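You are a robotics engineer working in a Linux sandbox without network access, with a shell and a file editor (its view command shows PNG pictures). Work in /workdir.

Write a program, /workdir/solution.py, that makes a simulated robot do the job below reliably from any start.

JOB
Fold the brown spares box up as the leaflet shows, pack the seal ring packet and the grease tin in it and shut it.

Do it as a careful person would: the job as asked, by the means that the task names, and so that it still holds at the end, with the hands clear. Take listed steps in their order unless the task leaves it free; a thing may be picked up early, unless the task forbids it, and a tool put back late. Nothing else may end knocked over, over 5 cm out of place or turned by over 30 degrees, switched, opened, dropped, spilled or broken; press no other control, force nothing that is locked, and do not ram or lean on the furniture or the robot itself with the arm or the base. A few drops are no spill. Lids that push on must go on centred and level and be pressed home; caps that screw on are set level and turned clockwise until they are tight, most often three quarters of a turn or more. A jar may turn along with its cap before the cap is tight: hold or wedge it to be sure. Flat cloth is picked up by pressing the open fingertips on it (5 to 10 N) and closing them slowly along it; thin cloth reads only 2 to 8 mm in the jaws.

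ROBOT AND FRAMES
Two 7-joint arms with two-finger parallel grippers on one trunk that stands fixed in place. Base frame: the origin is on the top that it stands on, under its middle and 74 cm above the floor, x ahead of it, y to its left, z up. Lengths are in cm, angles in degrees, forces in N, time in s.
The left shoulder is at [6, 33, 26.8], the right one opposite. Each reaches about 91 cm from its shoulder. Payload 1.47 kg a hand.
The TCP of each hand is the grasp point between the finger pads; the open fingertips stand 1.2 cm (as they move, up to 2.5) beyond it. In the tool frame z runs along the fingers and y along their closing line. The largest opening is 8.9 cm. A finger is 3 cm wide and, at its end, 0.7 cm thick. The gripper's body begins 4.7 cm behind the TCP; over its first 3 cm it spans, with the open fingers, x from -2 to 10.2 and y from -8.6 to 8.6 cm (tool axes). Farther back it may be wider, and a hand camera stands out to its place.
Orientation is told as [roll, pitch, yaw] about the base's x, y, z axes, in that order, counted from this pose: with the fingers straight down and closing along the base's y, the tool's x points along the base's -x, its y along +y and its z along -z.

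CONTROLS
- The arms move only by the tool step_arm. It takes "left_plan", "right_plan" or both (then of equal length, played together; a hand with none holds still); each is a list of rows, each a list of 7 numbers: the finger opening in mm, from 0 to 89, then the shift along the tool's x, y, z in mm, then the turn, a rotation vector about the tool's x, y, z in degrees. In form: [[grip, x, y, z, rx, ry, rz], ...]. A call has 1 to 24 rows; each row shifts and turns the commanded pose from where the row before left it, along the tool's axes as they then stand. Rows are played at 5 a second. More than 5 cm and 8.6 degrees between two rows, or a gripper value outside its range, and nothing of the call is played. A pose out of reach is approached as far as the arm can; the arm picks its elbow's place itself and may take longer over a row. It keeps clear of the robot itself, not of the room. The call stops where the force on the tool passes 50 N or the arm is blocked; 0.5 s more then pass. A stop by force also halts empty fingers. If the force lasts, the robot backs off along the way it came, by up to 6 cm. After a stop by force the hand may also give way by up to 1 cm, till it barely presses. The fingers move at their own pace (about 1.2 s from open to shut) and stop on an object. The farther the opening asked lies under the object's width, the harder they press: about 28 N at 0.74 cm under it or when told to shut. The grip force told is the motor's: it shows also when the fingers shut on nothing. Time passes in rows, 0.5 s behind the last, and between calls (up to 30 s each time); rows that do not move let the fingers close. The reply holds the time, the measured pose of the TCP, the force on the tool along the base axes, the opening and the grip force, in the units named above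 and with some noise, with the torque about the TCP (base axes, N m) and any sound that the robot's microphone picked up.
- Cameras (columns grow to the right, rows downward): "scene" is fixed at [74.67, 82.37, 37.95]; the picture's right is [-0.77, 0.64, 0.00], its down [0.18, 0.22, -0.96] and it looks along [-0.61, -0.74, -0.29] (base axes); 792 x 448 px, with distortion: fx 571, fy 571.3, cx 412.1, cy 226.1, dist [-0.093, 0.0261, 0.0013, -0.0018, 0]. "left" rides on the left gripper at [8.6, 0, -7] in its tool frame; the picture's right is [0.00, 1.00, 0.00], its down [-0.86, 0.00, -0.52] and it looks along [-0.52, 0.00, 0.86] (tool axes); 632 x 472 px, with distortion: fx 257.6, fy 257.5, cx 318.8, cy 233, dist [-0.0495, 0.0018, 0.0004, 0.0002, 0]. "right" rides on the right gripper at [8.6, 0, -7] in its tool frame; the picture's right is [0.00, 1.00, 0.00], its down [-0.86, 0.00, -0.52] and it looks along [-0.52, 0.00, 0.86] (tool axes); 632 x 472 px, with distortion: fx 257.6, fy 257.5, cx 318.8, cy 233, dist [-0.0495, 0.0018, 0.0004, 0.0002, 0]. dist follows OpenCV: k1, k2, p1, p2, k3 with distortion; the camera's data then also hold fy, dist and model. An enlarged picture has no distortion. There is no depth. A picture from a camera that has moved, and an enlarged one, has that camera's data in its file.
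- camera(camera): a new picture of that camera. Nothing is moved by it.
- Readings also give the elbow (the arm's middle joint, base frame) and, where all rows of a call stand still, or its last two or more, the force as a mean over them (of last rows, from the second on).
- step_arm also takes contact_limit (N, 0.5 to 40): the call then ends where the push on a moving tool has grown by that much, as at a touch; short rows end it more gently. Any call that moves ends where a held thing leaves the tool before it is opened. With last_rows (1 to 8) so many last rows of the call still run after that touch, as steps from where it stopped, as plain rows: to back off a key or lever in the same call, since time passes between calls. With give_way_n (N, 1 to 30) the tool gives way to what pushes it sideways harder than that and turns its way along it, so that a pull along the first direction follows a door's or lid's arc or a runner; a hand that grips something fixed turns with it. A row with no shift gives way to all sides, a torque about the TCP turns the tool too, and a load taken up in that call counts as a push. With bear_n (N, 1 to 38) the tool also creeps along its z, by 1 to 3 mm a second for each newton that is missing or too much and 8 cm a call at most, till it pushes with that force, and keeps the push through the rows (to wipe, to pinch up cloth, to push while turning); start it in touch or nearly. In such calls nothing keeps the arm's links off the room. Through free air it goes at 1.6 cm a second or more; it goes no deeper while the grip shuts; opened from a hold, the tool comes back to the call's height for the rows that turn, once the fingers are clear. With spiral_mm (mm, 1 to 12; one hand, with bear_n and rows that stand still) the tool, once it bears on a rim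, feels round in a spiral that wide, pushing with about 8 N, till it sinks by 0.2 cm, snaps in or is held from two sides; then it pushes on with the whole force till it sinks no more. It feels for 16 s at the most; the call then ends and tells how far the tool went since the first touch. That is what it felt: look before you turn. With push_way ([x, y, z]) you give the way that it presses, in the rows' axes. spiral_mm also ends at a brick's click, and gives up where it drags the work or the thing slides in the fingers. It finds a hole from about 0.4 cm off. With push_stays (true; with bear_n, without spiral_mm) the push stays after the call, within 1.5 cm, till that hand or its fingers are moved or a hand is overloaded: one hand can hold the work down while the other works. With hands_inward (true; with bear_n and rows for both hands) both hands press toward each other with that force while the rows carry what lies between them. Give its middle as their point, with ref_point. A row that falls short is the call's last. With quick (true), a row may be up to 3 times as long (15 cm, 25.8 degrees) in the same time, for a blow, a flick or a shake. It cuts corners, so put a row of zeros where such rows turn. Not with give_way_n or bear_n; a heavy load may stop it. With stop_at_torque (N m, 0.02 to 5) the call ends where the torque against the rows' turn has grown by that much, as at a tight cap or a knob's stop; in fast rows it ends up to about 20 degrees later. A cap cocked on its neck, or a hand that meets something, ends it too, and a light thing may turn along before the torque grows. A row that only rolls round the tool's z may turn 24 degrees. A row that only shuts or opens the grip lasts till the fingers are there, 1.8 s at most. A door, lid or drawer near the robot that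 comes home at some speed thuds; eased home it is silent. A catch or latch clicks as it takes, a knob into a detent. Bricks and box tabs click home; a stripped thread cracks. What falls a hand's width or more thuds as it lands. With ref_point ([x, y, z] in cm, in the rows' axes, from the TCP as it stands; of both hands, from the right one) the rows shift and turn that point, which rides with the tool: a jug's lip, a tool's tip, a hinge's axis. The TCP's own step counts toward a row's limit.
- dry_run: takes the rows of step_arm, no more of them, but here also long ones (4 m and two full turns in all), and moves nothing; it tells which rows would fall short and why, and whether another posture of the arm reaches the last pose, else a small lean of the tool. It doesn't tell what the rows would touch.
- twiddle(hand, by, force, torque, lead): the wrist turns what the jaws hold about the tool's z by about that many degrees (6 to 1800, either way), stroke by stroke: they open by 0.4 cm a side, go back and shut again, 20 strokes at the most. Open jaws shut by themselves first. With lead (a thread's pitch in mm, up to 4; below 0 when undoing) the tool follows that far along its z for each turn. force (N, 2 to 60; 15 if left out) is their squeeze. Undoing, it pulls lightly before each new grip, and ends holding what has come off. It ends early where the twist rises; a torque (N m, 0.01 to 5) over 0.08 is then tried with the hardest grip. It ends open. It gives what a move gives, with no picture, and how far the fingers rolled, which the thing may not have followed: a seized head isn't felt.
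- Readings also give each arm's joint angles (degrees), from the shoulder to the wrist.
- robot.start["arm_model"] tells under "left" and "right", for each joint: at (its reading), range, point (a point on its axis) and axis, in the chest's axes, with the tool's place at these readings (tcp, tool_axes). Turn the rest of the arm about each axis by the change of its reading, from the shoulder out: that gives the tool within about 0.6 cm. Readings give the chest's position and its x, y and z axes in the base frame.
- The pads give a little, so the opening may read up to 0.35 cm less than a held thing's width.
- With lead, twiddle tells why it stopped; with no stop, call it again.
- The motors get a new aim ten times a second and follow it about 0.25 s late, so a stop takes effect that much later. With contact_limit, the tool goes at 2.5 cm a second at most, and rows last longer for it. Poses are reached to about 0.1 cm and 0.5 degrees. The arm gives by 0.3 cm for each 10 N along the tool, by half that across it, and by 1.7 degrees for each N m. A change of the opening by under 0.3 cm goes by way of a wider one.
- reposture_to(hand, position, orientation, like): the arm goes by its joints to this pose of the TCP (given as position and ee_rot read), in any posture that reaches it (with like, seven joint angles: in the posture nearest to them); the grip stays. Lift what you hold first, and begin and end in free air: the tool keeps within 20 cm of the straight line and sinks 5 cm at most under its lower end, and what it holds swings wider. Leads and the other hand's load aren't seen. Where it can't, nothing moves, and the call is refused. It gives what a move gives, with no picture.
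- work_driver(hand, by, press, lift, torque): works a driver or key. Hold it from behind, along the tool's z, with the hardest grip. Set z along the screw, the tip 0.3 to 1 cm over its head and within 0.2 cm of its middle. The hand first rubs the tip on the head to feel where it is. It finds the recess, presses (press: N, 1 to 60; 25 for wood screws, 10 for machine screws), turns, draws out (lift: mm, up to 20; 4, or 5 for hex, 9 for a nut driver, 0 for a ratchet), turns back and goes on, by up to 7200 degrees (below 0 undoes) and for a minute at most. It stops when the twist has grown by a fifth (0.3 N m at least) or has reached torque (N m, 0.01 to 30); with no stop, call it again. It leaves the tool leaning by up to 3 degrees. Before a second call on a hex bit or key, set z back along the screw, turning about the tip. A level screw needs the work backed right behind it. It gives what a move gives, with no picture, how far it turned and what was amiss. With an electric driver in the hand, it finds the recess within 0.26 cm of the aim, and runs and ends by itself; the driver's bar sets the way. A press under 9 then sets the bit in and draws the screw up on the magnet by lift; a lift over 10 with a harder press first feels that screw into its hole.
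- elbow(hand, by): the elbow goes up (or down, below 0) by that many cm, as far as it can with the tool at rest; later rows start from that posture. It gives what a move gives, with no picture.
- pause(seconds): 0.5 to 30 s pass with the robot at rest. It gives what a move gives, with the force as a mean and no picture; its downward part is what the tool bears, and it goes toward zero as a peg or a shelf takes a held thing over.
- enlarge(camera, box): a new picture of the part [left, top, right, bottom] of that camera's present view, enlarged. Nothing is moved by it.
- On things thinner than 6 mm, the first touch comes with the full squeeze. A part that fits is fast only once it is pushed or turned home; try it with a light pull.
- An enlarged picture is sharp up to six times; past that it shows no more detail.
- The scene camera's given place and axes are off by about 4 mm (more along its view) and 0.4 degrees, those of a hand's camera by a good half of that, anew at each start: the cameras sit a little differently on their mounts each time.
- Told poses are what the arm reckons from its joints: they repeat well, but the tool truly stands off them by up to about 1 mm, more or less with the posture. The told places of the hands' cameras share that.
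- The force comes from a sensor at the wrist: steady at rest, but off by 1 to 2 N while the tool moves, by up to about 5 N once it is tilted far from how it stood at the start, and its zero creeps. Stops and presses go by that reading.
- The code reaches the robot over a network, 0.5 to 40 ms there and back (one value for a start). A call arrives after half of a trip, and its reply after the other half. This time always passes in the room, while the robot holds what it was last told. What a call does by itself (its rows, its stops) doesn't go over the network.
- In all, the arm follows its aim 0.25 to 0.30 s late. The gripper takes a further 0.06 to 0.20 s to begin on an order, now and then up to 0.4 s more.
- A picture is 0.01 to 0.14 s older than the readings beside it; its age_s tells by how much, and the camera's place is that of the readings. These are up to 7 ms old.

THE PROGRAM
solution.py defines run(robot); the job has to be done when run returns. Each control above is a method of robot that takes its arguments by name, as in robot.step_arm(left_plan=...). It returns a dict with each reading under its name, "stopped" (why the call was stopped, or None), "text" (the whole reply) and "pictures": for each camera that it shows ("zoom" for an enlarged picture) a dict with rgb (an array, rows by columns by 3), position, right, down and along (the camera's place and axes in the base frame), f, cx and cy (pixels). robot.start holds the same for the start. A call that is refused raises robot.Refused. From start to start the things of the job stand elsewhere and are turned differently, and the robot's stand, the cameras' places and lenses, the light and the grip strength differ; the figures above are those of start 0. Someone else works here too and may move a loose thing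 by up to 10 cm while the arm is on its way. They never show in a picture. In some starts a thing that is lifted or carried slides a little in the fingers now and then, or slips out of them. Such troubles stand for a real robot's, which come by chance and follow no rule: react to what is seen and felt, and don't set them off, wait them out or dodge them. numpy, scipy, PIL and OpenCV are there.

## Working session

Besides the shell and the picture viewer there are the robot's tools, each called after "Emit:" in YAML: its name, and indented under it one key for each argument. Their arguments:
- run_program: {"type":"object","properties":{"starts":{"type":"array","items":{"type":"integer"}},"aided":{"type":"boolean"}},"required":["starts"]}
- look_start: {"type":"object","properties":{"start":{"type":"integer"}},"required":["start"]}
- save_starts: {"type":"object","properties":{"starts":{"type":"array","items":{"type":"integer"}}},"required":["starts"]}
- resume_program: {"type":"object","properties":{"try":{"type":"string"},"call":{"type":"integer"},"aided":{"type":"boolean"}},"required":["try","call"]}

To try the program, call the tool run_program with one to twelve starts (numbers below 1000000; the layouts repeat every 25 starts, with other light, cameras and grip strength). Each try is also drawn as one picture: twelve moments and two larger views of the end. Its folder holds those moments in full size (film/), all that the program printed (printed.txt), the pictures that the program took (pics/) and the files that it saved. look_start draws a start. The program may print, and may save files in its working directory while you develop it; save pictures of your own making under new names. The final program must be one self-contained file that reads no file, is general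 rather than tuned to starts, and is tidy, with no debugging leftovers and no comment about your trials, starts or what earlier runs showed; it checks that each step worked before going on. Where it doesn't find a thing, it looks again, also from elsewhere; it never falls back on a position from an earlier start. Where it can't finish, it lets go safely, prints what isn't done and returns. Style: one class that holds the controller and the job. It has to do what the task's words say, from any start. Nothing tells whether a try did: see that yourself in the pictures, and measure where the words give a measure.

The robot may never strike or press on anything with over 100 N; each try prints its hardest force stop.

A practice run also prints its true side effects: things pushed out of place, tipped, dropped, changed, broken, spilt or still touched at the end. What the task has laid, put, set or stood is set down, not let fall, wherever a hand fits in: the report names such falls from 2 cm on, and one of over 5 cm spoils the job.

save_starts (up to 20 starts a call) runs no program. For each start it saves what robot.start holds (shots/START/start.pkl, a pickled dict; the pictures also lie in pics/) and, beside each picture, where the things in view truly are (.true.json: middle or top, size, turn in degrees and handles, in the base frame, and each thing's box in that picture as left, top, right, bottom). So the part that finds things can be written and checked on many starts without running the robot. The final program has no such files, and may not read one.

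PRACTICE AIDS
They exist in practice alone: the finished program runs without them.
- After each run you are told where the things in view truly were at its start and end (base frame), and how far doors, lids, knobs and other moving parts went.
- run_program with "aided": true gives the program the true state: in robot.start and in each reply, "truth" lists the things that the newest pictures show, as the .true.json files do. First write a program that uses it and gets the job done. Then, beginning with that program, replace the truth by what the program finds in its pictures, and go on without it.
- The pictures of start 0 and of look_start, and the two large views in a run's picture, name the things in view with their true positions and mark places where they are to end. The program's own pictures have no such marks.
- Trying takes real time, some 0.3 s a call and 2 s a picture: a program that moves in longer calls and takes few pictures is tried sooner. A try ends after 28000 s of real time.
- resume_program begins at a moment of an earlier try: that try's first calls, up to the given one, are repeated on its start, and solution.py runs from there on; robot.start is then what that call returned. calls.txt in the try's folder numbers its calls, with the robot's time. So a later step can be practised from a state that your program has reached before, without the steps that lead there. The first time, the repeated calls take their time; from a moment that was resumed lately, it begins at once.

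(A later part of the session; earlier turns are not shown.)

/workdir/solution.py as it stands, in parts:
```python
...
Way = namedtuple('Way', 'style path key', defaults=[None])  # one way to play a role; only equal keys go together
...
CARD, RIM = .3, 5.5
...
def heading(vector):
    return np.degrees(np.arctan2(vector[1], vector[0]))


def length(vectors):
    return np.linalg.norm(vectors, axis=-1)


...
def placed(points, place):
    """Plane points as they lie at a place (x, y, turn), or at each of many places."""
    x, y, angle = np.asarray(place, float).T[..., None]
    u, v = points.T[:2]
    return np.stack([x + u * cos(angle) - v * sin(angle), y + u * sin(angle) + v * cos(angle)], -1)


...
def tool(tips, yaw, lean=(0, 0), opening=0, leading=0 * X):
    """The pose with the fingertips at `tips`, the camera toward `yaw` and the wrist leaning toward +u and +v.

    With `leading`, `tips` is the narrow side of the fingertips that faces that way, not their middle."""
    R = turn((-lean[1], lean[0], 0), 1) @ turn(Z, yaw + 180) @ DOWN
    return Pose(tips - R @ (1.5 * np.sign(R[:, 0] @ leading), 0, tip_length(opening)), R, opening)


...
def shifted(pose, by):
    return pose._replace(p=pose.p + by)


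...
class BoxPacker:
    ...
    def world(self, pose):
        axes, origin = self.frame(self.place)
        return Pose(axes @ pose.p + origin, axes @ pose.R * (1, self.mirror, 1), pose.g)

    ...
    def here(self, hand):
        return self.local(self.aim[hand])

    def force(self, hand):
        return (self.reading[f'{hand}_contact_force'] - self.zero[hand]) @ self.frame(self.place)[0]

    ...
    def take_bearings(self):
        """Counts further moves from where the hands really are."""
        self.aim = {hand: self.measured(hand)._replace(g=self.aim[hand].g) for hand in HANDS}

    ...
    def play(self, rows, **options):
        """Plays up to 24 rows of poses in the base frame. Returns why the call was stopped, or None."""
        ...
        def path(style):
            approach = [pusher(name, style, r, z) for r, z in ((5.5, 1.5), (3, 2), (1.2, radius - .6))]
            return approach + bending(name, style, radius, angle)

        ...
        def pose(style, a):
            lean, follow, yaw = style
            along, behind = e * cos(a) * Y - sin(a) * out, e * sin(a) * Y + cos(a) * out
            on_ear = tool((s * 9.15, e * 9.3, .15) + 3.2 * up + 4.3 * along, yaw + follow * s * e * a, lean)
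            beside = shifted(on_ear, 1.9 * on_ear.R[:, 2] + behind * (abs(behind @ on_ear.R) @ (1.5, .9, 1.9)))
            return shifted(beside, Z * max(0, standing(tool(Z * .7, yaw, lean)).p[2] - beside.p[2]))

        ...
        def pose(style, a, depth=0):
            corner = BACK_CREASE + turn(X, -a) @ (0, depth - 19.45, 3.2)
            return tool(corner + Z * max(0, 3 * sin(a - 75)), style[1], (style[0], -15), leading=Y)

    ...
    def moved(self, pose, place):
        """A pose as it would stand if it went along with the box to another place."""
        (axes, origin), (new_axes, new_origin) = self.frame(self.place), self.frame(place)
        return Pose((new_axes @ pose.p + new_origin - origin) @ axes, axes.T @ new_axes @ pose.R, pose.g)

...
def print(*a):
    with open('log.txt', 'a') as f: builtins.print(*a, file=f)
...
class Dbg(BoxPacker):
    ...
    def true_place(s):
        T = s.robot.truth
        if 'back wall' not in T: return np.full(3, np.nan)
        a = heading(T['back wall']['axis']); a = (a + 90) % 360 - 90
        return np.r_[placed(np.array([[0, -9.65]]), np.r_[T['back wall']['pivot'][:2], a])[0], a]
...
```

```bash
cd /workdir; cat src/e_vis.py src/g_pack.py src/h_job.py
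```

```text
    # ---- Seeing ----

    def picture(self, hand):
        """A hand camera's view: per pixel, the evidence for card, table and each item, and none where the robot is."""
        shot = self.robot.camera(camera=hand)['pictures'][hand]
        view = SimpleNamespace(position=np.array(shot['position']), mount=self.mount[hand],
                               axes=np.array([shot['right'], shot['down'], shot['along']]),
                               focus=np.array([shot['f'], shot.get('fy', shot['f'])]),
                               centre=np.array([shot['cx'], shot['cy']]), seen=np.ones(shot['rgb'].shape[:2], bool))
        log = np.log(cv2.GaussianBlur(shot['rgb'].astype('f'), (0, 0), .8) + 4)
        log -= self.white.setdefault(hand, white_of(log))
        lens = np.r_[np.c_[np.diag(view.focus), view.centre], [Z]]
        red, green, blue = cv2.split(cv2.undistort(log, lens, np.array(shot.get('dist', np.zeros(5)), float)))
        warmth, greenness, window = red - blue, green - (red + blue) / 2, np.ones((7, 7))
        warm, cold = np.minimum(cv2.dilate(warmth, window), .48), cv2.erode(warmth, window)
        card = np.clip((warmth - np.minimum((warm + cold) / 2, .31)) / np.maximum((warm - cold) / 2, .08), -1, 1)
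        card[(warm < .34) | (green < -1.6) | (abs(greenness - .07) > .13)] = -1
        table = (abs(warmth + .39) < .2) & (abs(greenness) < .075) & (green > -1.6)
        tin = (greenness > .11) & (warmth < .15) & (green > -1.6)
        coloured = table | tin | (card > 0) | (warm > .34) & (cold < -.2)
        view.seen[405:] = False
        view.seen = view.seen & (silhouette(view, self.robot_discs(view)) == 0) | coloured
        evidence = {'card': card, 'table': table * 2. - 1, 'grease tin': tin * 2. - 1,
                    'seal ring packet': np.where(coloured, -1, green > -.6)}
        view.evidence = {kind: (values * view.seen).astype('f') for kind, values in evidence.items()}
        return self.without_leaflet(view)

    def robot_discs(self, view):
        """The outlines of the robot's balls and feet as a camera sees them."""
        discs = [slab(ring(FLANGE + .5, 16) + self.arm[hand].foot, 1.5) for hand in HANDS]
        for *centre, radius in np.concatenate([POLE_BALLS] + [self.body(hand, radii=RADII) for hand in HANDS]):
            ray, radius = centre - view.position, radius + .7
            if length(ray) > radius + 1 and ray @ view.axes[2] > .25 * length(ray):
                across = np.linalg.svd(ray[None])[2][1:]
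                discs.append(centre + ring(radius / np.sqrt(1 - (radius / length(ray)) ** 2), 12) @ across)
        return discs

    def without_leaflet(self, view):
        """The view without the evidence that the leaflet's paper and drawings would give for the packet and for card."""
        if self.leaflet is not None:
            board = silhouette(view, [at_height(placed(LEAFLET, self.leaflet), LEAFLET[:, 1] * LEAFLET_SLOPE)]) > 0
            patches, _ = ndimage.label(view.evidence['card'] > 0)
            view.evidence['card'][board & ~np.isin(patches, patches[~board])] = -1
            view.evidence['seal ring packet'][board] = 0
        return view

    def look(self, yaws=(0, 180), places=(-7, 22), height=29, pitch=15):
        """Brings both hand cameras over the box, or over places along it, and returns their views."""
        out = max(0, 21 - self.place[0])
        self.engage([[Way(yaw, [tool(np.array([out + u - 6.5 * cos(yaw), v, height]), yaw, (-pitch * cos(yaw), 0), 89)])
                      for u in offsets for yaw in yaws] for v, offsets in zip(places, ((-2, 3, 8), (3, 8)))])
        return [self.picture(hand) for hand in HANDS]

    def box_solids(self, place, angles):
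        frames, (axes, origin) = panel_frames(angles), self.frame(place)
        return [(slab(panel.outline, CARD) @ frames[name][0].T + frames[name][1]) @ axes.T + origin
                for name, panel in PANELS.items()]

    def fit_box(self, views, creases):
        """The box's place, its lean and the angles of the named creases that fit the views best.

        What the views don't show stays as it is expected."""
        creases = dict.fromkeys(SEESAW * ('back wall' in self.creased) + creases)
        start = np.r_[self.place, [self.angle[name] for name in creases]]
        steps, least = np.r_[1, 1, 2, np.full(len(creases), 8)], [-60 * name.endswith(' ear') for name in creases]

        def state(values):
            return values[:3], {**self.angle, **dict(zip(creases, np.clip(values[3:], least, 130)))}

        def score(values):
            return support(views, 'card', self.box_solids(*state(values))) - 15 * abs((values - start) / steps).sum()

        values = np.r_[climb(lambda first: score(np.r_[first, start[3:]]), start[:3], steps[:3], 1), start[3:]]
        span = min(2, len(creases))
        for k in range(len(creases) - span + 1):
            values = max([values] + [np.r_[values[:3 + k], angles, values[3 + k + span:]] for angles in
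                                     product(*(range(low, 105, 15) for low in least[k:k + span]))], key=score)
        return state(climb(score, values, steps, 4))

    def agreement(self, views):
        """The share of the box's expected outline that is seen as card, less the share that is seen as something else."""
        solids = self.box_solids(self.place, self.angle)
        inside = np.concatenate([view.evidence['card'][silhouette(view, solids) > 0] for view in views])
        return inside.sum() / (abs(inside).sum() + 300)

    def survey(self):
        """Finds the blank, the table and the leaflet; the blank seen from two sides shows how the cameras sit."""
        for height in (34, 42):
            views = self.look((180,), (-20, 20), height, 35) + self.look((0,), (-20, 20), height)
            outlines = [panel.outline for panel in PANELS.values()]
            share, place = best_match(from_above(views, 'card', CARD), outlines, [], range(-90, 270, 5))
            if share > .6:
                break
        else:
            raise RuntimeError('no flat box blank is in sight')

        def score(values):
            self.mount['left'][:], self.mount['right'][:] = values[3:6], values[6:]
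            solids = self.box_solids(values[:3], self.angle)
            return support(views, 'card', solids) - 100 * (values[3:] ** 2).sum()

        values = climb(score, np.r_[place, np.zeros(6)], np.r_[.4, .4, 1, np.full(6, .2)], 3)
        score(values)
        self.place, self.mirror = values[:3], np.sign(cos(values[2]))
        blank = covered(self.box_solids(self.place, self.angle))
        bare = from_above(views, 'table', 0)
        table = ndimage.binary_opening(bare > 0, iterations=3)
        patches, _ = ndimage.label(table | ndimage.binary_dilation(blank, iterations=4))
        top = GRID[table & (patches == patches[cells(self.place)])]
        self.table = ((GRID >= top.min(0)) & (GRID <= top.max(0))).all(-1)
        paper = np.where(ndimage.binary_dilation(blank), -1, -bare) * self.table
        share, place = best_match(paper, [band(0, 3, 21, 21)], [band(-2, 3, 26, 26)], range(0, 360, 2))
        self.leaflet = place if share > .25 else None
        self.find_items([self.without_leaflet(view) for view in views])
        items = covered([placed(ITEMS[name] * 1.6, place) for name, place in self.items.items() if place is not None])
        self.bare = ndimage.binary_closing(table | blank | items, iterations=2)
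        beside = self.table.any(1, keepdims=True) & (abs(GRID[..., 1]) > 40)
        self.unknown = ndimage.binary_opening(~self.bare, iterations=5) & beside

    def inspect(self, creases):
        """Measures where the box and the items are, how the box leans and how far the named creases are folded."""
        for height in (29, 40, 34):
            self.retreat()
            with suppress(RuntimeError, self.robot.Refused):
                views = self.look(height=height)
                self.place, self.angle = self.fit_box(views, creases)
                if self.agreement(views) > .75:
                    return self.find_items(views)
        raise RuntimeError('the box is not in sight')

    def find_item(self, views, name):
        """The item's place in these views, or None."""
        outline = ITEMS[name]
        turns = range(0, 180, 10) if len(outline) == 4 else [0]
        evidence = from_above(views, name, ITEM_HEIGHT) * self.table
        share, place = best_match(evidence, [outline], [outline * 1.4], turns)
        if share < .6:
            return None
        return climb(lambda at: support(views, name, [slab(placed(outline, at), ITEM_HEIGHT)]), place, (.4, .4, 4), 3)

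    def find_items(self, views):
        """Notes where the items are seen. One that may be hidden keeps its place, unless bare table is seen there."""
        for view, name in product(views, ITEMS):
            hidden = silhouette(view, self.box_solids(self.place, self.angle)[1:]) > 0
            view.evidence[name][hidden & (view.evidence[name] < 0)] = 0
        for name, before in self.items.items():
            place = self.find_item(views, name)
            if place is not None:
                self.items[name] = place
                self.packed.discard(name)
                if self.locked and abs(self.in_box_frame(place)[:2]).max() < 7:
                    self.packed.add(name)
            elif before is not None and name not in self.packed:
                if from_above(views, 'table', 0)[covered([placed(ITEMS[name], before)])].mean() > .4:
                    self.items[name] = None

    def undisturbed(self, step):
        """Whether a glance shows the box, and the item to be taken, where they were; if not, they are found anew."""
        views, before = [self.picture(hand) for hand in HANDS], self.items.get(step.item)
        if (abs(self.fit_box(views, ())[0] - self.place) > (1.5, 1.5, 5)).any():
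            self.inspect(step.creases)
            return False
        if not step.item:
            return True
        self.find_items(views)
        return not step.done() and self.items[step.item] is not None and length((self.items[step.item] - before)[:2]) < .7

    # ---- Packing ----

    def in_box_frame(self, place):
        axes, origin = self.frame(self.place)
        return np.r_[(place[:2] - origin[:2]) @ axes[:2, :2], heading(turn(Z, place[2])[:, 0] @ axes)]

    def in_base_frame(self, place):
        axes, origin = self.frame(self.place)
        return np.r_[axes[:2, :2] @ place[:2] + origin[:2], heading(axes @ turn(Z, place[2])[:, 0])]

    def free_spots(self, name):
        """The places in the tray that keep an item clear of the other one and of where the wings and the flap go in."""
        spots = [np.r_[placed(np.array([(7.2 - ITEMS[name].max(), aside)]), (0, 0, yaw))[0], yaw]
                 for yaw in (0, 90, 180, 270) for aside in (2, -2)]
        others = [placed(points_on(ITEMS[other]), self.in_box_frame(self.items[other])) for other in self.packed - {name}]
        gaps = [min([1.1] + [length(placed(ITEMS[name], spot)[:, None] - other).min() for other in others])
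                for spot in spots]
        return [spot for spot, between_them in zip(spots, gaps) if between_them > max(gaps) - .2]

    def leeway(self, name, taken):
        """A map of how far an item would keep off these cells, the other item and all that isn't bare table."""
        others = [placed(ITEMS[other], place) for other, place in self.items.items() if other != name and place is not None]
        return distance_to(taken | covered(others) | ~self.table | ~self.bare) - ITEMS[name].max()

    def cramped(self, name, room):
        """Whether an item lies too near to where the robot stands to be taken with so much room."""
        return self.off_posts(placed(points_on(ITEMS[name]), self.items[name])).min() < (10 if room < ENOUGH else 4)

    def draw_out(self, name):
        """Draws an item out into the open under the fingertips, since the open hand can't get round it where it lies."""
        at, start = self.items[name][:2], self.in_box_frame(self.items[name])
        ends = at + ring(7, 24)
        merit = self.off_posts(ends) + ends[:, 0] / 2 + np.minimum(0, self.leeway(name, self.swept(self.place)))[cells(ends)]
        merit[~self.table[cells(ends[:, None] + ring(4, 4))].all(1)] = -99
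        pull = (self.in_box_frame(np.r_[ends[merit.argmax()], 0]) - start) * (1, 1, 0)
        away = self.in_box_frame(np.r_[at, heading(min(at - self.posts()[:, :2], key=length))])[2]
        top, ways = placed(ITEMS[name] * (1 - 1.3 / ITEMS[name].max(0)), start), []
        for (facing, share), lean, yaw in product(((heading(pull), 0), (away, 1)), (15, 30, 42), (90, -90)):
            outward = turn(Z, facing)[:2, 0]
            tips = np.r_[start[:2] + (top[(top @ outward).argmax()] - start[:2]) * share, ITEM_HEIGHT]
            pose = standing(tool(tips, facing + yaw, lean * outward))
            ways.append(Way(None, [pose, shifted(pose, pull)]))
        part, _ = yield [ways, self.idle()]
        self.press(part.hand, part.path[0], 6)
        self.move({part.hand: [shifted(self.here(part.hand), pull)]}, contact_limit=12)

    def carry(self, name, spots):
        """Takes an item by its width and sets it down on one of the places that spots() gives."""
        def pose(place, yaw, lean, z, opening):
            grasp = tool(np.r_[place[:2] + (cos(yaw), sin(yaw)) * np.array(lean / 50), z], yaw,
                         (-lean * cos(yaw), -lean * sin(yaw)), ITEM_WIDTH)
            return shifted(grasp, Z * 1.5 * abs(sin(lean)))._replace(g=opening)

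        x, y, _ = self.items[name]
        start, front, ways = self.in_box_frame(self.items[name]), self.in_box_frame(np.array([max(x, 21), y, 0])), []
        for lean, yaw in product((0, 15, -15, 30, 42), start[2] + np.arange(0, 360, 180 if len(ITEMS[name]) == 4 else 45)):
            ends = [(spot, spot[2] + flip) for spot in spots() for flip in (0, 180) if lean * cos(flip) >= 0]
            for spot, end in sorted(ends, key=lambda end: -cos(end[1] - yaw))[:4:2]:
                ways.append(Way(spot, [pose(start, yaw, lean, .3, 76), pose(start, yaw, lean, RIM + 2.5, ITEM_WIDTH),
                                       pose(front, yaw, lean, RIM + 2.5, ITEM_WIDTH),
                                       pose(spot, end, lean, RIM + 2.5, ITEM_WIDTH), pose(spot, end, lean, .6, ITEM_WIDTH)]))
        part, _ = yield [ways, self.idle()]
        hand, (*way, end) = part.hand, [pose._replace(g=0) for pose in part.path[1:]]
        self.move({hand: part.path[:1]}, .3)
        self.carrying = True
        if abs(self.grip(hand, 0) - ITEM_WIDTH) > 7:
            raise RuntimeError('the grasp failed')
        self.items[name] = None
        self.move({hand: way}, 2.5)
        self.items[name] = self.in_base_frame(part.style)
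        if self.move({hand: [shifted(end, Z * .5)]}, contact_limit=5):
            print(f'The {name} touched something on its way down.')
        else:
            self.zero[hand] = np.array(self.reading[f'{hand}_contact_force'])
            self.move({hand: [shifted(end, Z * -.5)]}, .1, contact_limit=3)
        self.grip(hand, ITEM_WIDTH + 12)

    def search(self, name):
        """Looks along the table till the item is found."""
        for x, y, pitch in (24, 18, 25), (24, 40, 20), (20, 50, 30), (27, 22, -10):
            if self.items[name] is None:
                self.engage([[Way(None, [self.local(tool(np.array([x, side, 30]), yaw, (pitch, 0), 89))]) for yaw in (0, 180)]
                             for side in (y, -y)])
                self.find_items([self.picture(hand) for hand in HANDS])
        if self.items[name] is None:
            raise RuntimeError('it is nowhere to be seen')

    # ---- Moving the box ----

    def moved(self, pose, place):
        """A pose as it would stand if it went along with the box to another place."""
        (axes, origin), (new_axes, new_origin) = self.frame(self.place), self.frame(place)
        return Pose((new_axes @ pose.p + new_origin - origin) @ axes, axes.T @ new_axes @ pose.R, pose.g)

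    def drag(self, place):
        """Drags the flat blank some way toward a place under both hands, which slip on it a little."""
        ends = np.array([(0, -3), (0, 25)])
        share = min(1, 12 / length(placed(ends, place) - placed(ends, self.place)).max())
        place, roles = self.place + (place - self.place) * share, []
        for out, rows in (-1, (-5, -14)), (1, (22, 8)):
            poses = [tool(np.array([u, v, CARD]), yaw) for u in (0, 4, -4, 7, -7) for v in rows for yaw in (out * 90, 0, 180)]
            paths = [[pose, shifted(pose, 1.1 * (self.moved(pose, place).p - pose.p))] for pose in poses]
            roles.append([Way(None, path) for path in paths if all(map(self.over_table, path))])
        parts = yield roles
        for part in parts:
            self.press(part.hand, part.path[0], 10)
        self.move({part.hand: [shifted(self.here(part.hand), part.path[1].p - part.path[0].p)] for part in parts},
                  contact_limit=15)
        self.place = place

    def slide(self, place):
        """Takes the box by a side wall and slides it to a place."""
        ways = [Way(None, [astride, *(self.moved(astride, at) for at in np.linspace(self.place, place, 4))])
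                for astride, _ in self.pinches(SIDES, (3, 0, 5.5, -3, -5.5), [0])]
        part, _ = yield [ways, self.idle()]
        self.pinch(part)
        self.move({part.hand: [pose._replace(g=0) for pose in part.path[2:]]}, 1.2)
        self.grip(part.hand, part.path[0].g)
        inside = {name: self.in_box_frame(self.items[name]) for name in self.packed}
        self.place = place
        self.items.update({name: self.in_base_frame(spot) for name, spot in inside.items()})

    def lying(self, points, places):
        """Points of the box frame in the base frame, with the box at a place or at each of many."""
        return at_height(placed(points * (self.mirror, 1, 1), places), points[:, 2])

    def card_off_posts(self, places, creases=()):
        """How far the raised card keeps off where the robot stands, with the box at these places."""
        (x, y), angle = np.moveaxis(self.posts()[:, :2] - places[..., None, :2], -1, 0), places[..., 2:]
        posts = np.stack([(x * cos(angle) + y * sin(angle)) * self.mirror, y * cos(angle) - x * sin(angle)], -1)
        return (KDTree(self.raised_points(creases)[:, :2]).query(posts)[0] - self.posts()[:, 2]).min(-1)

    def well_placed(self, places, creases, margin=0):
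        """Whether at these places the box stands firmly on the table and is free to be folded."""
        free = self.card_off_posts(places, creases) > .4 + margin
        firm = self.table[cells(places[..., None, :2] + ring(5.5 + margin, 4))].all(-1)
        return free & firm

    def swept(self, place):
        """The map cells that the box passes over on its way to a place."""
        return covered(self.lying(self.box_points(), np.linspace(self.place, place, 5)))

    def clear_of(self, swept, name):
        at = self.items[name]
        return at is None or name in self.packed or distance_to(swept)[cells(placed(ITEMS[name], at))].min() > 2

    def likely_places(self, step):
        """The places that the box can be brought to, where it is well placed and the hands alone would have room."""
        def hand_fits(pose):
            balls = self.lying(hand_balls(pose.g) @ pose.R.T + pose.p, places)
            room = (free_around(field, balls) - RADII[HAND]).min(1), gap(balls, RADII[HAND], fixed[:, :3], fixed[:, 3])
            return (np.minimum(*room) > ENOUGH) | (pose.p[2] > 30)

        height, card = self.heights(ITEMS), at_height(rim_of(self.box_points()), 0)
        field, off_things = distance_field(height), distance_to((height > 0) & (self.off_posts(GRID) > 0))
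        fixed = np.concatenate([POLE_BALLS[:8]] + [self.body(hand)[:3] for hand in HANDS])
        places = np.array(list(product(np.arange(11, 36, .75), range(-45, 46, 3), range(-42, 43, 6)))) + Z * 90 * (1 - self.mirror)
        places = places[self.well_placed(places, step.creases, .7)]
        tight = min(.5, self.card_off_posts(self.place))
        for share in 1, .8, .6, .4, .2:
            on_the_way = self.place + (places - self.place) * share
            places = places[(self.card_off_posts(on_the_way) > tight) &
                            (off_things[cells(self.lying(card, on_the_way))].min(1) >= share)]
        for ways in filter(None, next(step.action())):
            places = places[np.any([np.all(list(map(hand_fits, way.path)), 0) for way in ways], 0)]
        return places

    def better_place(self, step, room):
        """A place of the box where the arms have clearly more room for a step than here, or None."""
        here, best, places = self.place, (room + .5, None), self.likely_places(step)
        cost = abs(places - (24.5, -6 * self.mirror, 90 - 90 * self.mirror)) @ (.5, .3, .08) + abs(places - here) @ (.1, .1, .02)
        for name, at in self.items.items():
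            if at is not None and name not in self.packed:
                cost += 1.5 * (length(self.lying(self.box_points()[::7], places) - at * (1, 1, 0)).min(1) < ITEMS[name].max() + 3)
        for _ in places[:16]:
            place = places[cost.argmin()]
            aside = [name for name in ITEMS if name in self.packed or not self.clear_of(self.swept(place), name)]
            self.place = place
            self.map_room(aside)
            room, self.place = self.plan(next(step.action()))[0], here
            cost += np.interp(abs(places - place) @ (.5, .3, .1), (0, .1, 2), (99, min(3, AMPLE - room), 0))
            if room > best[0]:
                best = room, place
            if room > 2 * ENOUGH:
                break
        self.map_room()
        return best[1]

    def parking(self, name, swept):
        """Places on the bare table where an item is handy, and well out of the box's way."""
        free = np.minimum(self.leeway(name, swept), self.off_posts(GRID) - 5 - ITEMS[name].max())
        merit = (4 * np.minimum(free, 2.5) + np.minimum(distance_to(swept), 15) / 2 - length(GRID - self.items[name][:2]) / 25
                 - np.maximum(0, abs(GRID[..., 0] - 30) - 14) / 4 - np.maximum(0, length(GRID) - 52) / 3)
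        spots = []
        for _ in range(2):
            spots.append(GRID.reshape(-1, 2)[merit.argmax()])
            merit -= 3 * (length(GRID - spots[-1]) < 15)
        return [self.in_box_frame(np.r_[spot, yaw]) for spot in spots for yaw in (0, 90, 180, 270)]

    def move_box(self, place):
        """Clears the items out of the way and brings the box to a place."""
        swept = self.swept(place)
        steps = [Step(f'set the {name} aside', partial(self.clear_of, swept, name),
                      partial(self.carry, name, partial(self.parking, name, swept)), item=name)
                 for name in sorted(ITEMS, key=lambda name: self.items[name] is not None and self.cramped(name, 0))]
        action = partial(self.slide if self.folded(SIDES, 33) else self.drag, place)
        self.work(steps + [Step('move the box', lambda: (abs(self.place - place) < (.9, 1.2, 3)).all(), action)], 9)

    # ---- The job ----

    def folded(self, names, angle):
        return all(self.angle[name] > angle for name in names)

    def stands(self, name, angle):
        """Whether a panel's crease is set. A side whose ears are in can't be bent any farther."""
        return name in self.creased and self.angle[name] > angle or any(PANELS[ear].parent == name for ear in self.creased)

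    def steps(self):
        """The leaflet's steps, with the packing before the last one."""
        def raising(label, names):
            return Step(f'raise the {label}', partial(self.folded, names, 33), partial(self.raise_pair, names), names)

        def setting(name, action, angle, least, *also):
            return Step(f'fold the {name}', partial(self.stands, name, least), partial(action, name, angle), (name, *also))

        return [
            raising('sides', SIDES),
            *(setting(name, self.overfold, 134, 62) for name in SIDES),
            *(setting(name, self.fold_ear, 145, 73, PANELS[name].parent) for name in FRONT_EARS),
            *(setting(name, self.fold_ear, 165, 80, PANELS[name].parent) for name in BACK_EARS),
            Step('square the sides', lambda: self.squared, self.square_sides, SIDES),
            Step('roll the front wall over', partial(self.folded, FRONT[:1], 70), self.roll_front, FRONT + SIDES),
            Step('lock the front wall', lambda: self.locked, self.lock_front, FRONT[:1]),
            Step('fold the back wall up', lambda: 'back wall' in self.creased, self.raise_back, SEESAW),
            Step('lay the lid open', lambda: sum(map(self.angle.get, SEESAW)) < 5 or self.folded(WINGS, 33), self.lay_open,
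                 SEESAW),
            raising('wings', WINGS),
            *(setting(name, self.overfold, 161, 75) for name in WINGS),
            setting('flap', self.fold_flap, 129, 45),
            *(Step(f'pack the {name}', partial(self.packed.__contains__, name),
                   partial(self.carry, name, partial(self.free_spots, name)), item=name) for name in ITEMS),
            Step('shut the lid', lambda: self.angle['back wall'] + self.angle['lid'] > 175, self.shut,
                 ('lid', 'flap'))]

    def attempt(self, step, may_move):
        """Gets ready for a step, makes sure that nothing has been moved meanwhile, and carries it out."""
        for _ in range(5):
            if step.item:
                self.search(step.item)
            if step.done():
                return
            self.map_room([step.item])
            action = step.action()
            roles = next(action)
            room, parts = self.plan(roles)
            if step.item and self.cramped(step.item, room):
                action = self.draw_out(step.item)
                roles, parts = next(action), None
            if may_move and not self.well_placed(self.place, step.creases):
                room = -9
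            if may_move and room < ENOUGH and self.angle['back wall'] < 45:
                may_move, place = False, self.better_place(step, room)
                if place is not None:
                    self.move_box(place)
                    continue
            parts = self.engage(roles, parts)
            if self.undisturbed(step) and self.descend(parts, step) and self.undisturbed(step):
                with suppress(StopIteration):
                    action.send(parts)
                return
            self.retreat()
        raise RuntimeError('things are not where they were seen')

    def work(self, steps, most):
        """Attempts the first step that the pictures don't show as done, till none is left."""
        tries = Counter()
        while step := next((step for step in steps if not step.done()), None):
            if tries[step.label] == most:
                raise RuntimeError(f'could not {step.label}')
            if not tries[step.label]:
                self.tried = []
            tries[step.label] += 1
            try:
                self.attempt(step, step.creases and tries[step.label] <= 2)
            except (RuntimeError, self.robot.Refused) as trouble:
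                print(f'Trying to {step.label}: {trouble}.')
            self.inspect(step.creases)

    def run(self):
        steps = self.steps()
        try:
            self.retreat()
            self.survey()
            self.work(steps, 6)
            print('The box is folded, packed and shut.')
        except (RuntimeError, self.robot.Refused) as trouble:
            self.retreat()
            print(f'Stopped: {trouble}. Not done:', '; '.join(step.label for step in steps if not step.done()))


def run(robot):
    BoxPacker(robot).run()
```

```bash
cd /workdir; dev/c 063 5,3,1,8,2,20 | cut -c1-330 | head -90; cat dev/c | head -40
```

```text
== 5 rf #16 @16,-2,185 
move box: touch106 #114 
move box: touch135 #141 
move box: touch158 #166 
move box: touch185 #195 s[-0.5 -0.1] 
move box: touch211 #219 @19,2,179 
move box: touch236 #244 
move box: touch261 #267 
move box: touch285 #295 @21,6,174 #325 fS=50/52 nS=52/51 
far side: #342 disturbed 334 [-2.1 0.5 -4.] #367 fS=76/78 
move box: #413 @24,3,168 r1.2 #442 nS=75/75 nFE=86/84 
move box: #485 @25,6,150 fS=74/78 #508 fS=72/71 fBE=95/95 
move box: #526 @24,-3,168 fS=72/78 #551 nS=72/70 nBE=96/93 
move box: #658 @24,9,168 #708 
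move box: #732 @19,9,168 r1.2 #763 BW=4/4 fG=50/51 nG=50/52 
move box: #783 @24,15,168 #811 fG=96/96 
near wing: r1.2 #830 disturbed 823 [-2.4 5.6 -14.1] #848 disturbed 840 [0.2 53.8 0.] #868 disturbed 858 [-2.8 20.9 34.2] #896 BW=0/1 nG=95/95 
move box: #914 @22,12,180 #942 FL=75/73 fG=96/90 
pack tin: disturbed 1010 [0.1 -0.1 -0.2] [0.6 -0.1 179.2] #1017 
move box: #1035 @24,9,181 r0.5 #1081 BW=88/88 L=91/93 FL=89/87 fBE=95/91 The box is folded, packed and shut. END t1854 real 1848 cpu 189
== 3 #17 @17,13,-11 
move box: r-0.3 touch121 #132 
move box: r-0.2 touch155 #163 
move box: touch182 #190 @18,12,-10 
move box: touch208 #216 @19,10,-9 
move box: r1.4 FORCE239 #247 
move box: touch268 #276 
move box: touch293 #299 
move box: touch315 #321 @21,7,-8 
move box: touch340 #348 !could not move the box. #352 
move box: #446 @25,-6,-0 r1.4 #475 nS=73/73 nFE=82/81 
pack tin: disturbed 874 [0.1 -0.2 0.] [5.2 4.9 5.5] #899 
move box: #920 @23,-3,-12 r0.5 #974 BW=91/90 L=91/94 FL=89/86 fBE=96/92 The box is folded, packed and shut. END t1594 real 1605 cpu 99
== 1 #17 @18,12,-20 
set packet aside: touch25 #35 #59 
set tin aside: r1.0 disturbed 109 [0.2 0.4 0.] [0.8 0.2 4.5] disturbed 114 [0.1 0.1 -0.1] [-0.8 -0.1 -2.] r1.0 #136 
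move box: touch155 #161 @19,10,-17 
move box: touch179 #185 
move box: touch203 #210 @20,8,-16 
move box: touch229 #236 @20,7,-14 
move box: touch253 #259 @21,6,-13 
move box: touch278 #285 
move box: touch306 #314 @22,3,-10 
move box: touch333 #339 
move box: touch360 #366 !could not move the box. #372 
move box: #728 @24,-6,-0 #757 BW=4/4 fG=52/52 nG=48/52 
shut lid: #937 BW=89/88 L=91/94 FL=89/86 The box is folded, packed and shut. END t1536 real 1545 cpu 102
== 8 #16 @17,16,7 
move box: r1.0 touch135 #143 @18,14,7 
move box: touch161 #169 @19,12,6 
move box: touch189 #197 
move box: touch214 #225 
move box: touch244 #250 @20,10,5 
move box: r0.8 touch269 #275 
move box: touch292 #302 
move box: r0.3 touch317 #325 
move box: touch343 #351 !could not move the box. #355 
move box: #554 @25,-6,0 fS=72/79 #581 nBE=96/94 
pack tin: SHORT 881 [ (row 7: the arm would meet the other arm; short by 1.0 cm and 0.0 degrees)] !an arm fell short. #890 g? 
pack tin: r0.7 #915 
move box: #964 @24,0,-1 #1011 BW=89/88 L=91/93 FL=89/87 g[-0.8 -0.2] The box is folded, packed and shut. END t1685 real 1654 cpu 128
== 2 #16 @18,0,-6 
far side: #75 @18,0,-11 fS=58/58 
move box: #242 @25,0,-1 fS=74/79 rf #273 nBE=96/95 s[0.4 0.5] g[0.5 0.4] 
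move box: #435 @24,-6,-0 #467 BW=3/4 fG=50/52 nG=53/50 
pack tin: #599 g? 
move box: #641 @24,-6,-18 #688 BW=89/88 L=91/94 FL=89/86 The box is folded, packed and shut. END t1213 real 1245 cpu 73
== 20 #19 @19,-10,-2 g? 
move box: #127 @25,-6,-18 #154 nS=74/73 nFE=84/83 
raise wings: #413 @25,-6,-18 fG=52/56 nG=18/16 
raise wings: #438 @26,-7,-16 BW=2/4 nG=48/49 
pack packet: r0.4 #539 
shut lid: #615 BW=90/88 L=91/92 FL=89/88 nBE=96/91 The box is folded, packed and shut. END t1051 real 1075 cpu 57
#!/usr/bin/env python3
# dev/c run start [from-call] : compact log, only what is remarkable
import sys,re,subprocess
run=sys.argv[1]
for s in sys.argv[2].split(','):
    t=subprocess.run(['bash','/workdir/dev/l',f'{run}_start{s}'],capture_output=True,text=True).stdout
    first=int(sys.argv[3]) if len(sys.argv)>3 else 0
    out=[];last=None;n=0
    for l in t.splitlines():
        if re.match('[A-Z]{3}',l) and not l.startswith('END'): l='\n'+l.lower().replace('the ','').replace('fold ','').replace('seal ring ','').replace('grease ','')+':'
        elif l.startswith('   refused'): l='rf'
        elif l.startswith('  room') and '->' not in l:
            r=float(l.split()[1]); l='r%.1f'%r if r<1.5 else ''
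        elif l.startswith('  #'):
            m=re.match(r'  #(\d+) t\d+ \[(.*?)\] err \[(.*?)\](.*)',l); n=int(m[1]); p=[float(x) for x in m[2].split()]; e=[float(x) for x in m[3].split()]
            l='#'+m[1]
            if last is None or max(abs(a-b)/k for a,b,k in zip(p,last,(1,1,3)))>1: l+=' @%.0f,%.0f,%.0f'%tuple(p)
            last=p
            if max(abs(a)/k for a,k in zip(e,(.4,.4,1.2)))>1: l+=' err[%s]'%m[3]
            l+=m[4].rstrip().replace('/nan','')
        elif l.startswith('Trying'): l='!'+l.split(': ',1)[1][:60]
        elif l.startswith('   STOP'): l=('held' if 'held' in l else 'BLOCK' if 'blocked' in l else 'FORCE' if 'passed its limit' in l else 'touch')+l.split()[1]
        elif l.startswith('table'): l=''
        elif 'heard' in l: l='('+l.split('heard')[1].strip(': ')[:24]+')'
        else: l=l.strip().replace('touched on the way down','touch').replace(' None','')[:90]
        if l and n>=first: out.append(l)
    print('==',s,'\n'.join(l for l in ' '.join(out).split('\n') if len(sys.argv)>3 or re.search('[!@?(]|touch|FORCE|BLOCK|SHORT|dist|err|END|r-|r0',l.replace('(click, click)',''))))
```

```bash
cd /workdir; ls runs/063_start9 | head -20; ls runs/063_start9/film; cat dev/dbg.py | head -120
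```

```text
calls.txt
film
film.png
log.txt
pics
printed.txt
s102.st
s126.st
s154.st
s16.st
s177.st
s204.st
s232.st
s259.st
s290.st
s323.st
s354.st
s36.st
s386.st
s391.st
00_0s.png
01_54s.png
02_106s.png
03_154s.png
04_247s.png
05_378s.png
06_575s.png
07_748s.png
08_925s.png
09_1081s.png
10_1332s.png
11_1595s.png

import pickle, time, base64, zlib, builtins, traceback
np.set_printoptions(precision=1, suppress=True, linewidth=200)
def print(*a):
    with open('log.txt', 'a') as f: builtins.print(*a, file=f)
def short(n): return {'flap':'FL','front wall':'FW','far wing':'fG','near wing':'nG'}.get(n) or ''.join(w[0] if w in('far','near') else w[0].upper() for w in n.split())
KEEP='squared white mount place mirror angle creased locked clicks items packed leaflet table unknown bare'.split()
class Counting:
    def __init__(s, robot, n): s.r, s.n, s.truth, s.shots = robot, n, {}, []; s.start, s.Refused = robot.start, robot.Refused
    def __getattr__(s, name):
        def call(**kw):
            s.n += 1
            try: r = getattr(s.r, name)(**kw)
            except s.Refused as e: s.n -= 1; print('   refused', s.n, kw.get('hand'), np.round(kw.get('like',0)), str(e)[:70]); raise
            t = r.get('truth') or []
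            for x in (t.get('things') if isinstance(t, dict) else t): s.truth[x['name'].replace('brown spares box', '').strip() or 'box'] = x
            if r.get('stopped') and kw.get('contact_limit') != 3: print('   STOP', s.n, name, r['stopped'][:110], *[h[0] + str(np.array(r[h + '_contact_force'])) + 'z%.1f' % r[h + '_position'][2] for h in HANDS])
            if 'short' in r['text']: print('   SHORT', s.n, [l[-75:] for l in r['text'].split('\n') if 'short' in l][:1])
            for l in r['text'].split('\n'):
                if 'heard' in l: print('   ', l)
            if name == 'camera': s.shots.append(r['pictures'][kw['camera']])
            return r
        return call
class Dbg(BoxPacker):
    def __init__(s, robot):
        st = pickle.loads(zlib.decompress(base64.b64decode(STATE))) if STATE else None
        r = Counting(robot, st['n'] if st else 0)
        if st: r.start = {**st['start'], **st['reading'], **{k:v for k,v in robot.start.items() if k!='arm_model'}}
        BoxPacker.__init__(s, r); s.inside = False; s.t0=time.time()
        if st: s.__dict__.update({k:v for k,v in st['state'].items() if v is not None})
        s.resumed = bool(st)
        if st and 'creased' not in st['state']:
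            s.creased = {n for n in PANELS if s.angle[n] > 60}; s.robot.truth = st['truth']; s.angle.update(s.true_angles())
    def true_angles(s):
        T = s.robot.truth; m = {'far': 'right', 'near': 'left'} if s.mirror > 0 else {'far': 'left', 'near': 'right'}
        name = lambda n: ' '.join(m.get(w, {'wing': 'lid wing', 'flap': 'lid flap'}.get(w, w)) for w in n.split())
        A = {n: T[name(n)]['now'] for n in PANELS if name(n) in T}; A['base'] = T.get('box', {}).get('tilt', 0)
        if 'back wall' in A: A['back wall'] -= A['base']
        return A if T else {}
    def true_place(s):
        T = s.robot.truth
        if 'back wall' not in T: return np.full(3, np.nan)
        a = heading(T['back wall']['axis']); a = (a + 90) % 360 - 90
        return np.r_[placed(np.array([[0, -9.65]]), np.r_[T['back wall']['pivot'][:2], a])[0], a]
    def report(s):
        A = s.true_angles(); T = s.robot.truth; old = getattr(s, 'old', {})
        show = [n for n in PANELS if (abs(A.get(n, s.angle[n]) - old.get(n, (0,0))[0]) > 3 or abs(s.angle[n] - old.get(n, (0,0))[1]) > 6)]
        s.old = {**old, **{n: (A.get(n, s.angle[n]), s.angle[n]) for n in show}}
        items = [n[0] + ('?' if p is None else str(p[:2] - T[n]['centre'][:2])) for n, p in s.items.items() if p is None or n in T and length(p[:2] - T[n]['centre'][:2]) > .5]
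        print('  #%d t%.0f' % (s.robot.n, s.reading['t']), s.place, 'err', s.place - s.true_place(), ' '.join('%s=%.0f/%.0f' % (short(n), s.angle[n], A.get(n, np.nan)) for n in show), *items)
        keep = lambda d: {k: v for k, v in d.items() if k not in ('pictures', 'truth')}
        open('s%d.st' % s.robot.n, 'wb').write(base64.b64encode(zlib.compress(pickle.dumps(dict(n=s.robot.n, start=keep(s.robot.start), reading=keep(s.reading), truth=T, state={k: getattr(s, k, None) for k in KEEP})))))
    def survey(s):
        if s.resumed: return s.white or s.inspect(())
        BoxPacker.survey(s); print('table', GRID[s.table].min(0), GRID[s.table].max(0), 'leaflet', s.leaflet, list(s.items.values())); s.report()
    def inspect(s, *a):
        s.inside = False; prior = pickle.loads(pickle.dumps({k: getattr(s, k, None) for k in KEEP}))
        try: BoxPacker.inspect(s, *a)
        finally:
            s.report()
            shots=[{**x,'rgb':cv2.imencode('.jpg',x['rgb'],[cv2.IMWRITE_JPEG_QUALITY,97,cv2.IMWRITE_JPEG_SAMPLING_FACTOR,cv2.IMWRITE_JPEG_SAMPLING_FACTOR_444])[1]} for x in s.robot.shots[-2:]]; s.robot.shots.clear()
            open('v%d.vw' % s.robot.n, 'wb').write(zlib.compress(pickle.dumps(dict(prior=prior, creases=a, shots=shots, angles=s.true_angles(), place=s.true_place()))))
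    def attempt(s, step, may_move):
        s.count = getattr(s, 'count', Counter()); s.count[step.label] += 1
        if step.label == UNTIL or str(s.count.total() - 1) == UNTIL or s.count[step.label] > (20 if 'move' in step.label else 5 if step.item else 3) or s.robot.n > 1250: raise SystemExit
        print(step.label.upper()); s.label = step.label; BoxPacker.attempt(s, step, may_move)
    def fit_box(s, *a):
        r = BoxPacker.fit_box(s, *a); s.fits = getattr(s, 'fits', [])[:3] + [r[0]]; return r
    def plan(s, *a):
        r = BoxPacker.plan(s, *a); s.last_room = r[0]; return r
    def better_place(s, step, room):
        t = time.time(); p = BoxPacker.better_place(s, step, room); print('  room %.1f -> ' % room, p, '%.1f %.0fs' % (s.last_room, time.time() - t)); return p
    def undisturbed(s, step):
        n, p, b = s.robot.n + 2, s.place, s.items.get(step.item); s.fits = []; r = BoxPacker.undisturbed(s, step); a = s.items.get(step.item)
        if not r: print('  disturbed', n, s.fits[0] - p, *([a if a is None else a - b] if step.item else []))
        return r
    def descend(s, parts, step):
        print('  room %.1f' % s.last_room, [(p.hand[0], p.style[0] if isinstance(p.style,tuple) and callable(p.style[-1]) else p.style) for p in parts]); r = BoxPacker.descend(s, parts, step); s.inside = r; s.seen = s.true_angles()
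        return r
    def move(s, paths, *a, **kw):
        try: return BoxPacker.move(s, paths, *a, **kw)
        finally:
            if s.inside:
                A = s.true_angles(); ch = [n for n in A if abs(A[n] - s.seen.get(n, 0)) > 2]; s.seen.update({n: A[n] for n in ch})
                print('     .', s.robot.n, *[h[0] + str(s.force(h)) for h in HANDS if h in paths or length(s.force(h)) > 2], *['g%.1f' % s.measured(h).g for h in paths if s.measured(h).g > 1], ' '.join('%s=%.0f' % (short(n), A[n]) for n in ch), s.true_place() - s.place if A else '')
def run(robot):
    b = Dbg(robot)
    try: b.run()
    except SystemExit: pass
    except Exception: print(traceback.format_exc()[-900:])
    print('END t%.0f real %.0f cpu %.0f'%(b.reading['t'],time.time()-b.t0,time.process_time()))
```

```bash
cd /workdir; bash dev/s 063_start1 "MOVE THE BOX" 1 14 | cut -c1-260; bash dev/s 063_start1 "MOVE THE BOX" 4 14 | cut -c1-260;  bash dev/s 063_start3 "MOVE THE BOX" 5 14 | cut -c1-260; bash dev/s 063_start18 "MOVE THE BOX" 4 14 | cut -c1-260; sed -n 152,156p runs/063_start1/calls.txt | cut -c1-400
```

```text
MOVE THE BOX
  room 2.8 [(r), (l)]
147 r[-0.7 -0.9 2.4] [0.1 0. 0.]
148 r[-0. -3.6 7.9] [0.1 0. 0.]
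149 r[0.5 -2.1 7.4] [0.1 0. 0.]
150 r[0.5 -3.3 9.9] [0.1 0. 0.]
151 r[-0.6 -0.2 8.3] [0.1 0. 0.]
152 l[-0.8 -0.1 4.5] r[-0.5 -0.3 8.4] [0.1 0. 0.]
153 l[-1.6 -0.6 7.6] r[-0.5 -0.2 8.3] [0.1 0. 0.]
154 l[-0.9 -1.5 10.6] r[-0.6 -0.3 8.4] [0.1 0. 0.]
   STOP 155 step_arm stopped in row 2 (right hand): the force on the tool changed by as much as was asked; the commanded pose now 
155 l[-0.3 -1.2 6.9] r[-0.6 -0.5 0.1] [0.8 -2.2 1.8]
  #161 t250 [19.2 10.2 -17.4] err [-0.1 -0.1 0.1] 
MOVE THE BOX
  room 2.8 [(r), (l)]
220 r[-0.1 -0.8 3.1] [0. 0. -0.2]
221 r[0.3 -1.6 7.1] [0. 0. -0.2]
222 r[0.3 -1.6 7.] [0. 0. -0.2]
223 r[0.1 -2.7 9.8] [0. 0. -0.2]
224 r[-0. -2.6 9.8] [0. 0. -0.2]
225 r[-0.9 -0.6 8.5] [0. 0. -0.2]
226 l[-1. -1.7 4.4] r[-0.9 -0.6 8.4] [0. 0. -0.2]
227 l[-2.1 -0.3 11.1] r[-0.9 -0.7 8.7] [0. 0. -0.2]
228 l[-1.5 -0.4 8.3] r[-0.8 -0.7 8.7] [0. 0. -0.2]
   STOP 229 step_arm stopped in row 1 (right hand): the force on the tool changed by as much as was asked; the commanded pose now 
229 l[-0.6 0.8 4.4] r[-0.3 -0.4 0.2] [0.5 -1.3 1.6]
  #236 t337 [20.3 7.1 -14.2] err [-0.2 -0. -0.3] 
MOVE THE BOX
  room 1.4 [(l), (r)]
227 l[-1.2 1. 3.7] [0. -0. 0.1]
228 l[-1.3 3.6 9.5] [0. -0. 0.1]
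229 l[0.7 2.9 8.9] [0. -0. 0.1]
230 l[-1.2 0.8 8.1] [0. -0. 0.1]
231 l[-1.2 0.7 8.] [0. -0. 0.1]
232 l[0.1 1. 9.9] [0. -0. 0.1]
233 l[0.2 1.1 10.] r[-0.4 -0.4 1.8] [0. -0. 0.1]
234 l[0.2 1. 9.9] r[-0.4 -2.2 5.2] [0. -0. 0.1]
235 l[0.2 0.9 10.] r[-0.8 1.1 5.6] [0. -0. 0.1]
236 l[0.2 1. 10.] r[0.2 -1.3 7.6] [0. -0. 0.1]
237 l[0.1 1. 10.] r[0.3 -1.2 7.5] [0. -0. 0.1]
238 l[0.2 0.9 9.9] r[-0.7 -0.7 8.7] [0. -0. 0.1]
MOVE THE BOX
  room 2.7 [(l), (r)]
201 l[-1.1 -1.7 4.3] [0.2 -0.1 0.]
202 l[-1.5 -0.9 7.2] [0.2 -0.1 0.]
203 l[-2.6 -2.6 11.4] [0.2 -0.1 0.]
204 l[-0.5 -2.9 11.4] [0.2 -0.1 0.]
205 l[0.4 0.7 5.8] [0.2 -0.1 0.]
206 l[-0.3 -0.8 9.3] [0.2 -0.1 0.]
207 l[-0.2 -0.7 9.5] r[-0.2 0.8 1.6] [0.2 -0.1 0.]
208 l[-0.2 -0.6 9.7] r[-2.4 -0.8 10.4] [0.2 -0.1 0.]
209 l[-0.3 -0.6 9.2] r[-2. -0.8 10.] [0.2 -0.1 0.]
210 l[-0.2 -0.6 9.5] r[0.1 1.4 10.4] [0.2 -0.1 0.]
   STOP 211 step_arm stopped in row 3 (right hand): the force on the tool changed by as much as was asked; the commanded pose now 
211 l[-0.5 -0.2 -0.1] r[0.3 0.5 0.7] [1.8 9.2 -13.3]
152 238.6 s step_arm
153 239.3 s step_arm
154 240.1 s step_arm
155 242.5 s step_arm
156 243.9 s step_arm
```

```bash
cd /workdir; cat dev/mk dev/ed.py; grep -l bear_n -r dev runs/*/solution.py 2>/dev/null | head; cat > /tmp/x1.py <<'EOF'
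def drag(self, place):
        ends = np.array([(0, -3), (0, 25)])
        share = min(1, 12 / length(placed(ends, place) - placed(ends, self.place)).max())
        place, roles = self.place + (place - self.place) * share, []
        for out, rows in (-1, (-5, -14)), (1, (22, 8)):
            poses = [tool(np.array([u, v, CARD]), yaw) for u in (0, 4, -4, 7, -7) for v in rows for yaw in (out * 90, 0, 180)]
            paths = [[pose, shifted(pose, 1. * (self.moved(pose, place).p - pose.p))] for pose in poses]
            roles.append([Way(None, path) for path in paths if all(map(self.over_table, path))])
        parts = yield roles
        print([(p.hand, p.path[0].p, heading(p.path[0].R[:,0]), p.path[1].p - p.path[0].p) for p in parts], place)
        for sign, newtons, pace in (1, 8, .4), (-1, 8, .4), (1, 5, .4), (-1, 12, .4), (1, 8, .2), (-1, 8, .8), (1, 15, .4):
            p0 = self.true_place()
            self.take_bearings()
            self.play([{p.hand: self.aim[p.hand] for p in parts}] * 6, bear_n=newtons)
            print('pressed', [self.force(p.hand) for p in parts], self.reading['t'])
            self.take_bearings()
            n = int(max(length(p.path[1].p - p.path[0].p) for p in parts) / pace) + 1
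            rows = [{p.hand: self.world(shifted(self.here(p.hand), sign * (p.path[1].p - p.path[0].p) * (k + 1) / n)) for p in parts} for k in range(n)]
            for k in range(0, n, 24):
                stop = self.play(rows[k:k + 24], bear_n=newtons)
                print(sign, newtons, pace, stop, [self.force(p.hand) for p in parts], self.true_place() - p0, self.reading['t'])
        print(self.reading['text'][:600])
        raise SystemExit
Dbg.drag = drag
EOF
bash dev/mk 3 runs/063_start1/s136.st /tmp/x1.py
```

```text
#!/bin/bash
# dev/mk [until-label | max attempts] [state-file] [extra.py]   |   dev/mk final
cd /workdir; cat src/*.py > solution.py
if [ "$1" != final ]; then echo "UNTIL='$1'; STATE='$( [ -n "$2" ] && cat $2)'" >> solution.py; cat dev/dbg.py $3 >> solution.py; fi
python3 -m py_compile solution.py
import glob,re
def edit(*pairs):
    for a,b in zip(pairs[::2],pairs[1::2]):
        fs=[f for f in sorted(glob.glob('/workdir/src/*.py'))+['/workdir/dev/dbg.py','/workdir/dev/hz.py'] if a in open(f).read()]
        if not fs: print('MISSING:',a[:90]); continue
        s=open(fs[0]).read()
        if s.count(a)>1 or len(fs)>1: print('SEVERAL:',a[:60],s.count(a),fs)
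        open(fs[0],'w').write(s.replace(a,b))
def method(name,new):
    for f in sorted(glob.glob('/workdir/src/*.py')):
        s=open(f).read()
        m=re.search(r'^( *)def '+name+r'\(.*?(?=^\1(def |# ----)|^class |^def |\Z)',s,re.S|re.M)
        if m: return open(f,'w').write(s[:m.start()]+(new.strip('\n')+'\n'*(2 if m[1] else 3) if new else '')+s[m.end():])
    print('MISSING:',name)
dev/base.py
runs/005_start10/solution.py
runs/006_start10/solution.py
runs/007_start14/solution.py
runs/008_start20/solution.py
runs/009_start20/solution.py
runs/010_start20/solution.py
runs/011_start20/solution.py
runs/012_start20/solution.py
runs/013_start20/solution.py
```

Emit:
resume_program:
  try: "063_start1"
  call: 136
  aided: true

```text
start 1: the program ran to its end; ended at 300 s after 31 calls; force stops 2, the hardest at 50 N; side effects: spares front is still touched; spares back is still touched; spares lid is still touched; picture: runs/064_start1/film.png
truly, at the start (base frame, cm): brown spares box middle [18.6, 12.5, 0.2], turned -19.0 degrees; seal ring packet middle [23.1, -23.0, 0.9], turned -156.0 degrees; brown spares box inside top [18.6, 12.6, 0.3], turned -19.0 degrees; grease tin middle [8.8, -22.2, 0.9], turned -108.0 degrees; brown spares box right side middle [29.7, 8.5, 0.2], turned to 0.0 degrees (shut 90.0, open 0.0); brown spares box right front ear middle [25.6, -3.0, 0.2], turned to -0.0 degrees (shut 90.0, open 0.0); brown spares box right back ear middle [33.8, 20.1, 0.2], turned to 0.0 degrees (shut 90.0, open 0.0)
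truly, at the end (base frame, cm): brown spares box middle [25.8, 6.1, 0.2], turned 2.0 degrees; seal ring packet middle [27.0, -38.9, 0.9], turned -91.0 degrees; brown spares box inside top [25.8, 6.2, 0.3], turned 2.0 degrees; grease tin middle [31.1, -29.9, 0.9], turned -67.0 degrees; brown spares box back wall middle [25.4, 18.4, 0.2], turned to -0.0 degrees (shut 90.0, open 0.0); brown spares box front wall middle [26.2, -6.2, 0.2], turned to -0.0 degrees (shut 90.0, open 0.0); brown spares box wall top middle [26.3, -9.2, 0.2], turned to 0.4 degrees (shut 90.0, open 0.0); brown spares box inner wall middle [26.4, -12.2, 0.2], turned to 0.0 degrees (shut 90.0, open 0.0); brown spares box left front ear middle [14.4, -6.6, 0.2], turned to 0.1 degrees (shut 90.0, open 0.0); brown spares box lid middle [25.0, 30.2, 0.2], turned to 0.1 degrees (shut 90.0, open 0.0); brown spares box left back ear middle [13.6, 17.9, 0.2], turned to 0.2 degrees (shut 90.0, open 0.0); brown spares box right back ear middle [37.2, 18.7, 0.2], turned to 0.0 degrees (shut 90.0, open 0.0); brown spares box right front ear middle [38.0, -5.8, 0.2], turned to 0.1 degrees (shut 90.0, open 0.0); brown spares box left lid wing middle [14.2, 30.2, 0.2], turned to 0.5 degrees (shut 90.0, open 0.0); brown spares box right lid wing middle [35.8, 30.9, 0.2], turned to 0.5 degrees (shut 90.0, open 0.0); brown spares box left side middle [14.0, 5.7, 0.2], turned to 0.1 degrees (shut 90.0, open 0.0)
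truly, parts that move: brown spares box right side turns from 90 (shut) to 0 (open) degrees: 0 at the start, 0 to 0 on the way, 0 at the end; brown spares box right front ear turns from 90 (shut) to 0 (open) degrees: -0 at the start, -0 to 0.1 on the way, 0.1 at the end; brown spares box right back ear turns from 90 (shut) to 0 (open) degrees: 0 at the start, 0 to 0 on the way, 0 at the end; brown spares box right lid wing turns from 90 (shut) to 0 (open) degrees: 0 at the start, 0 to 0.5 on the way, 0.5 at the end; brown spares box back wall turns from 90 (shut) to 0 (open) degrees: -0 at the start, -0.1 to -0 on the way, -0 at the end; brown spares box lid turns from 90 (shut) to 0 (open) degrees: 0 at the start, 0 to 0.1 on the way, 0.1 at the end; brown spares box left back ear turns from 90 (shut) to 0 (open) degrees: 0 at the start, 0 to 0.2 on the way, 0.2 at the end; brown spares box left side turns from 90 (shut) to 0 (open) degrees: 0 at the start, 0 to 0.2 on the way, 0.1 at the end
```

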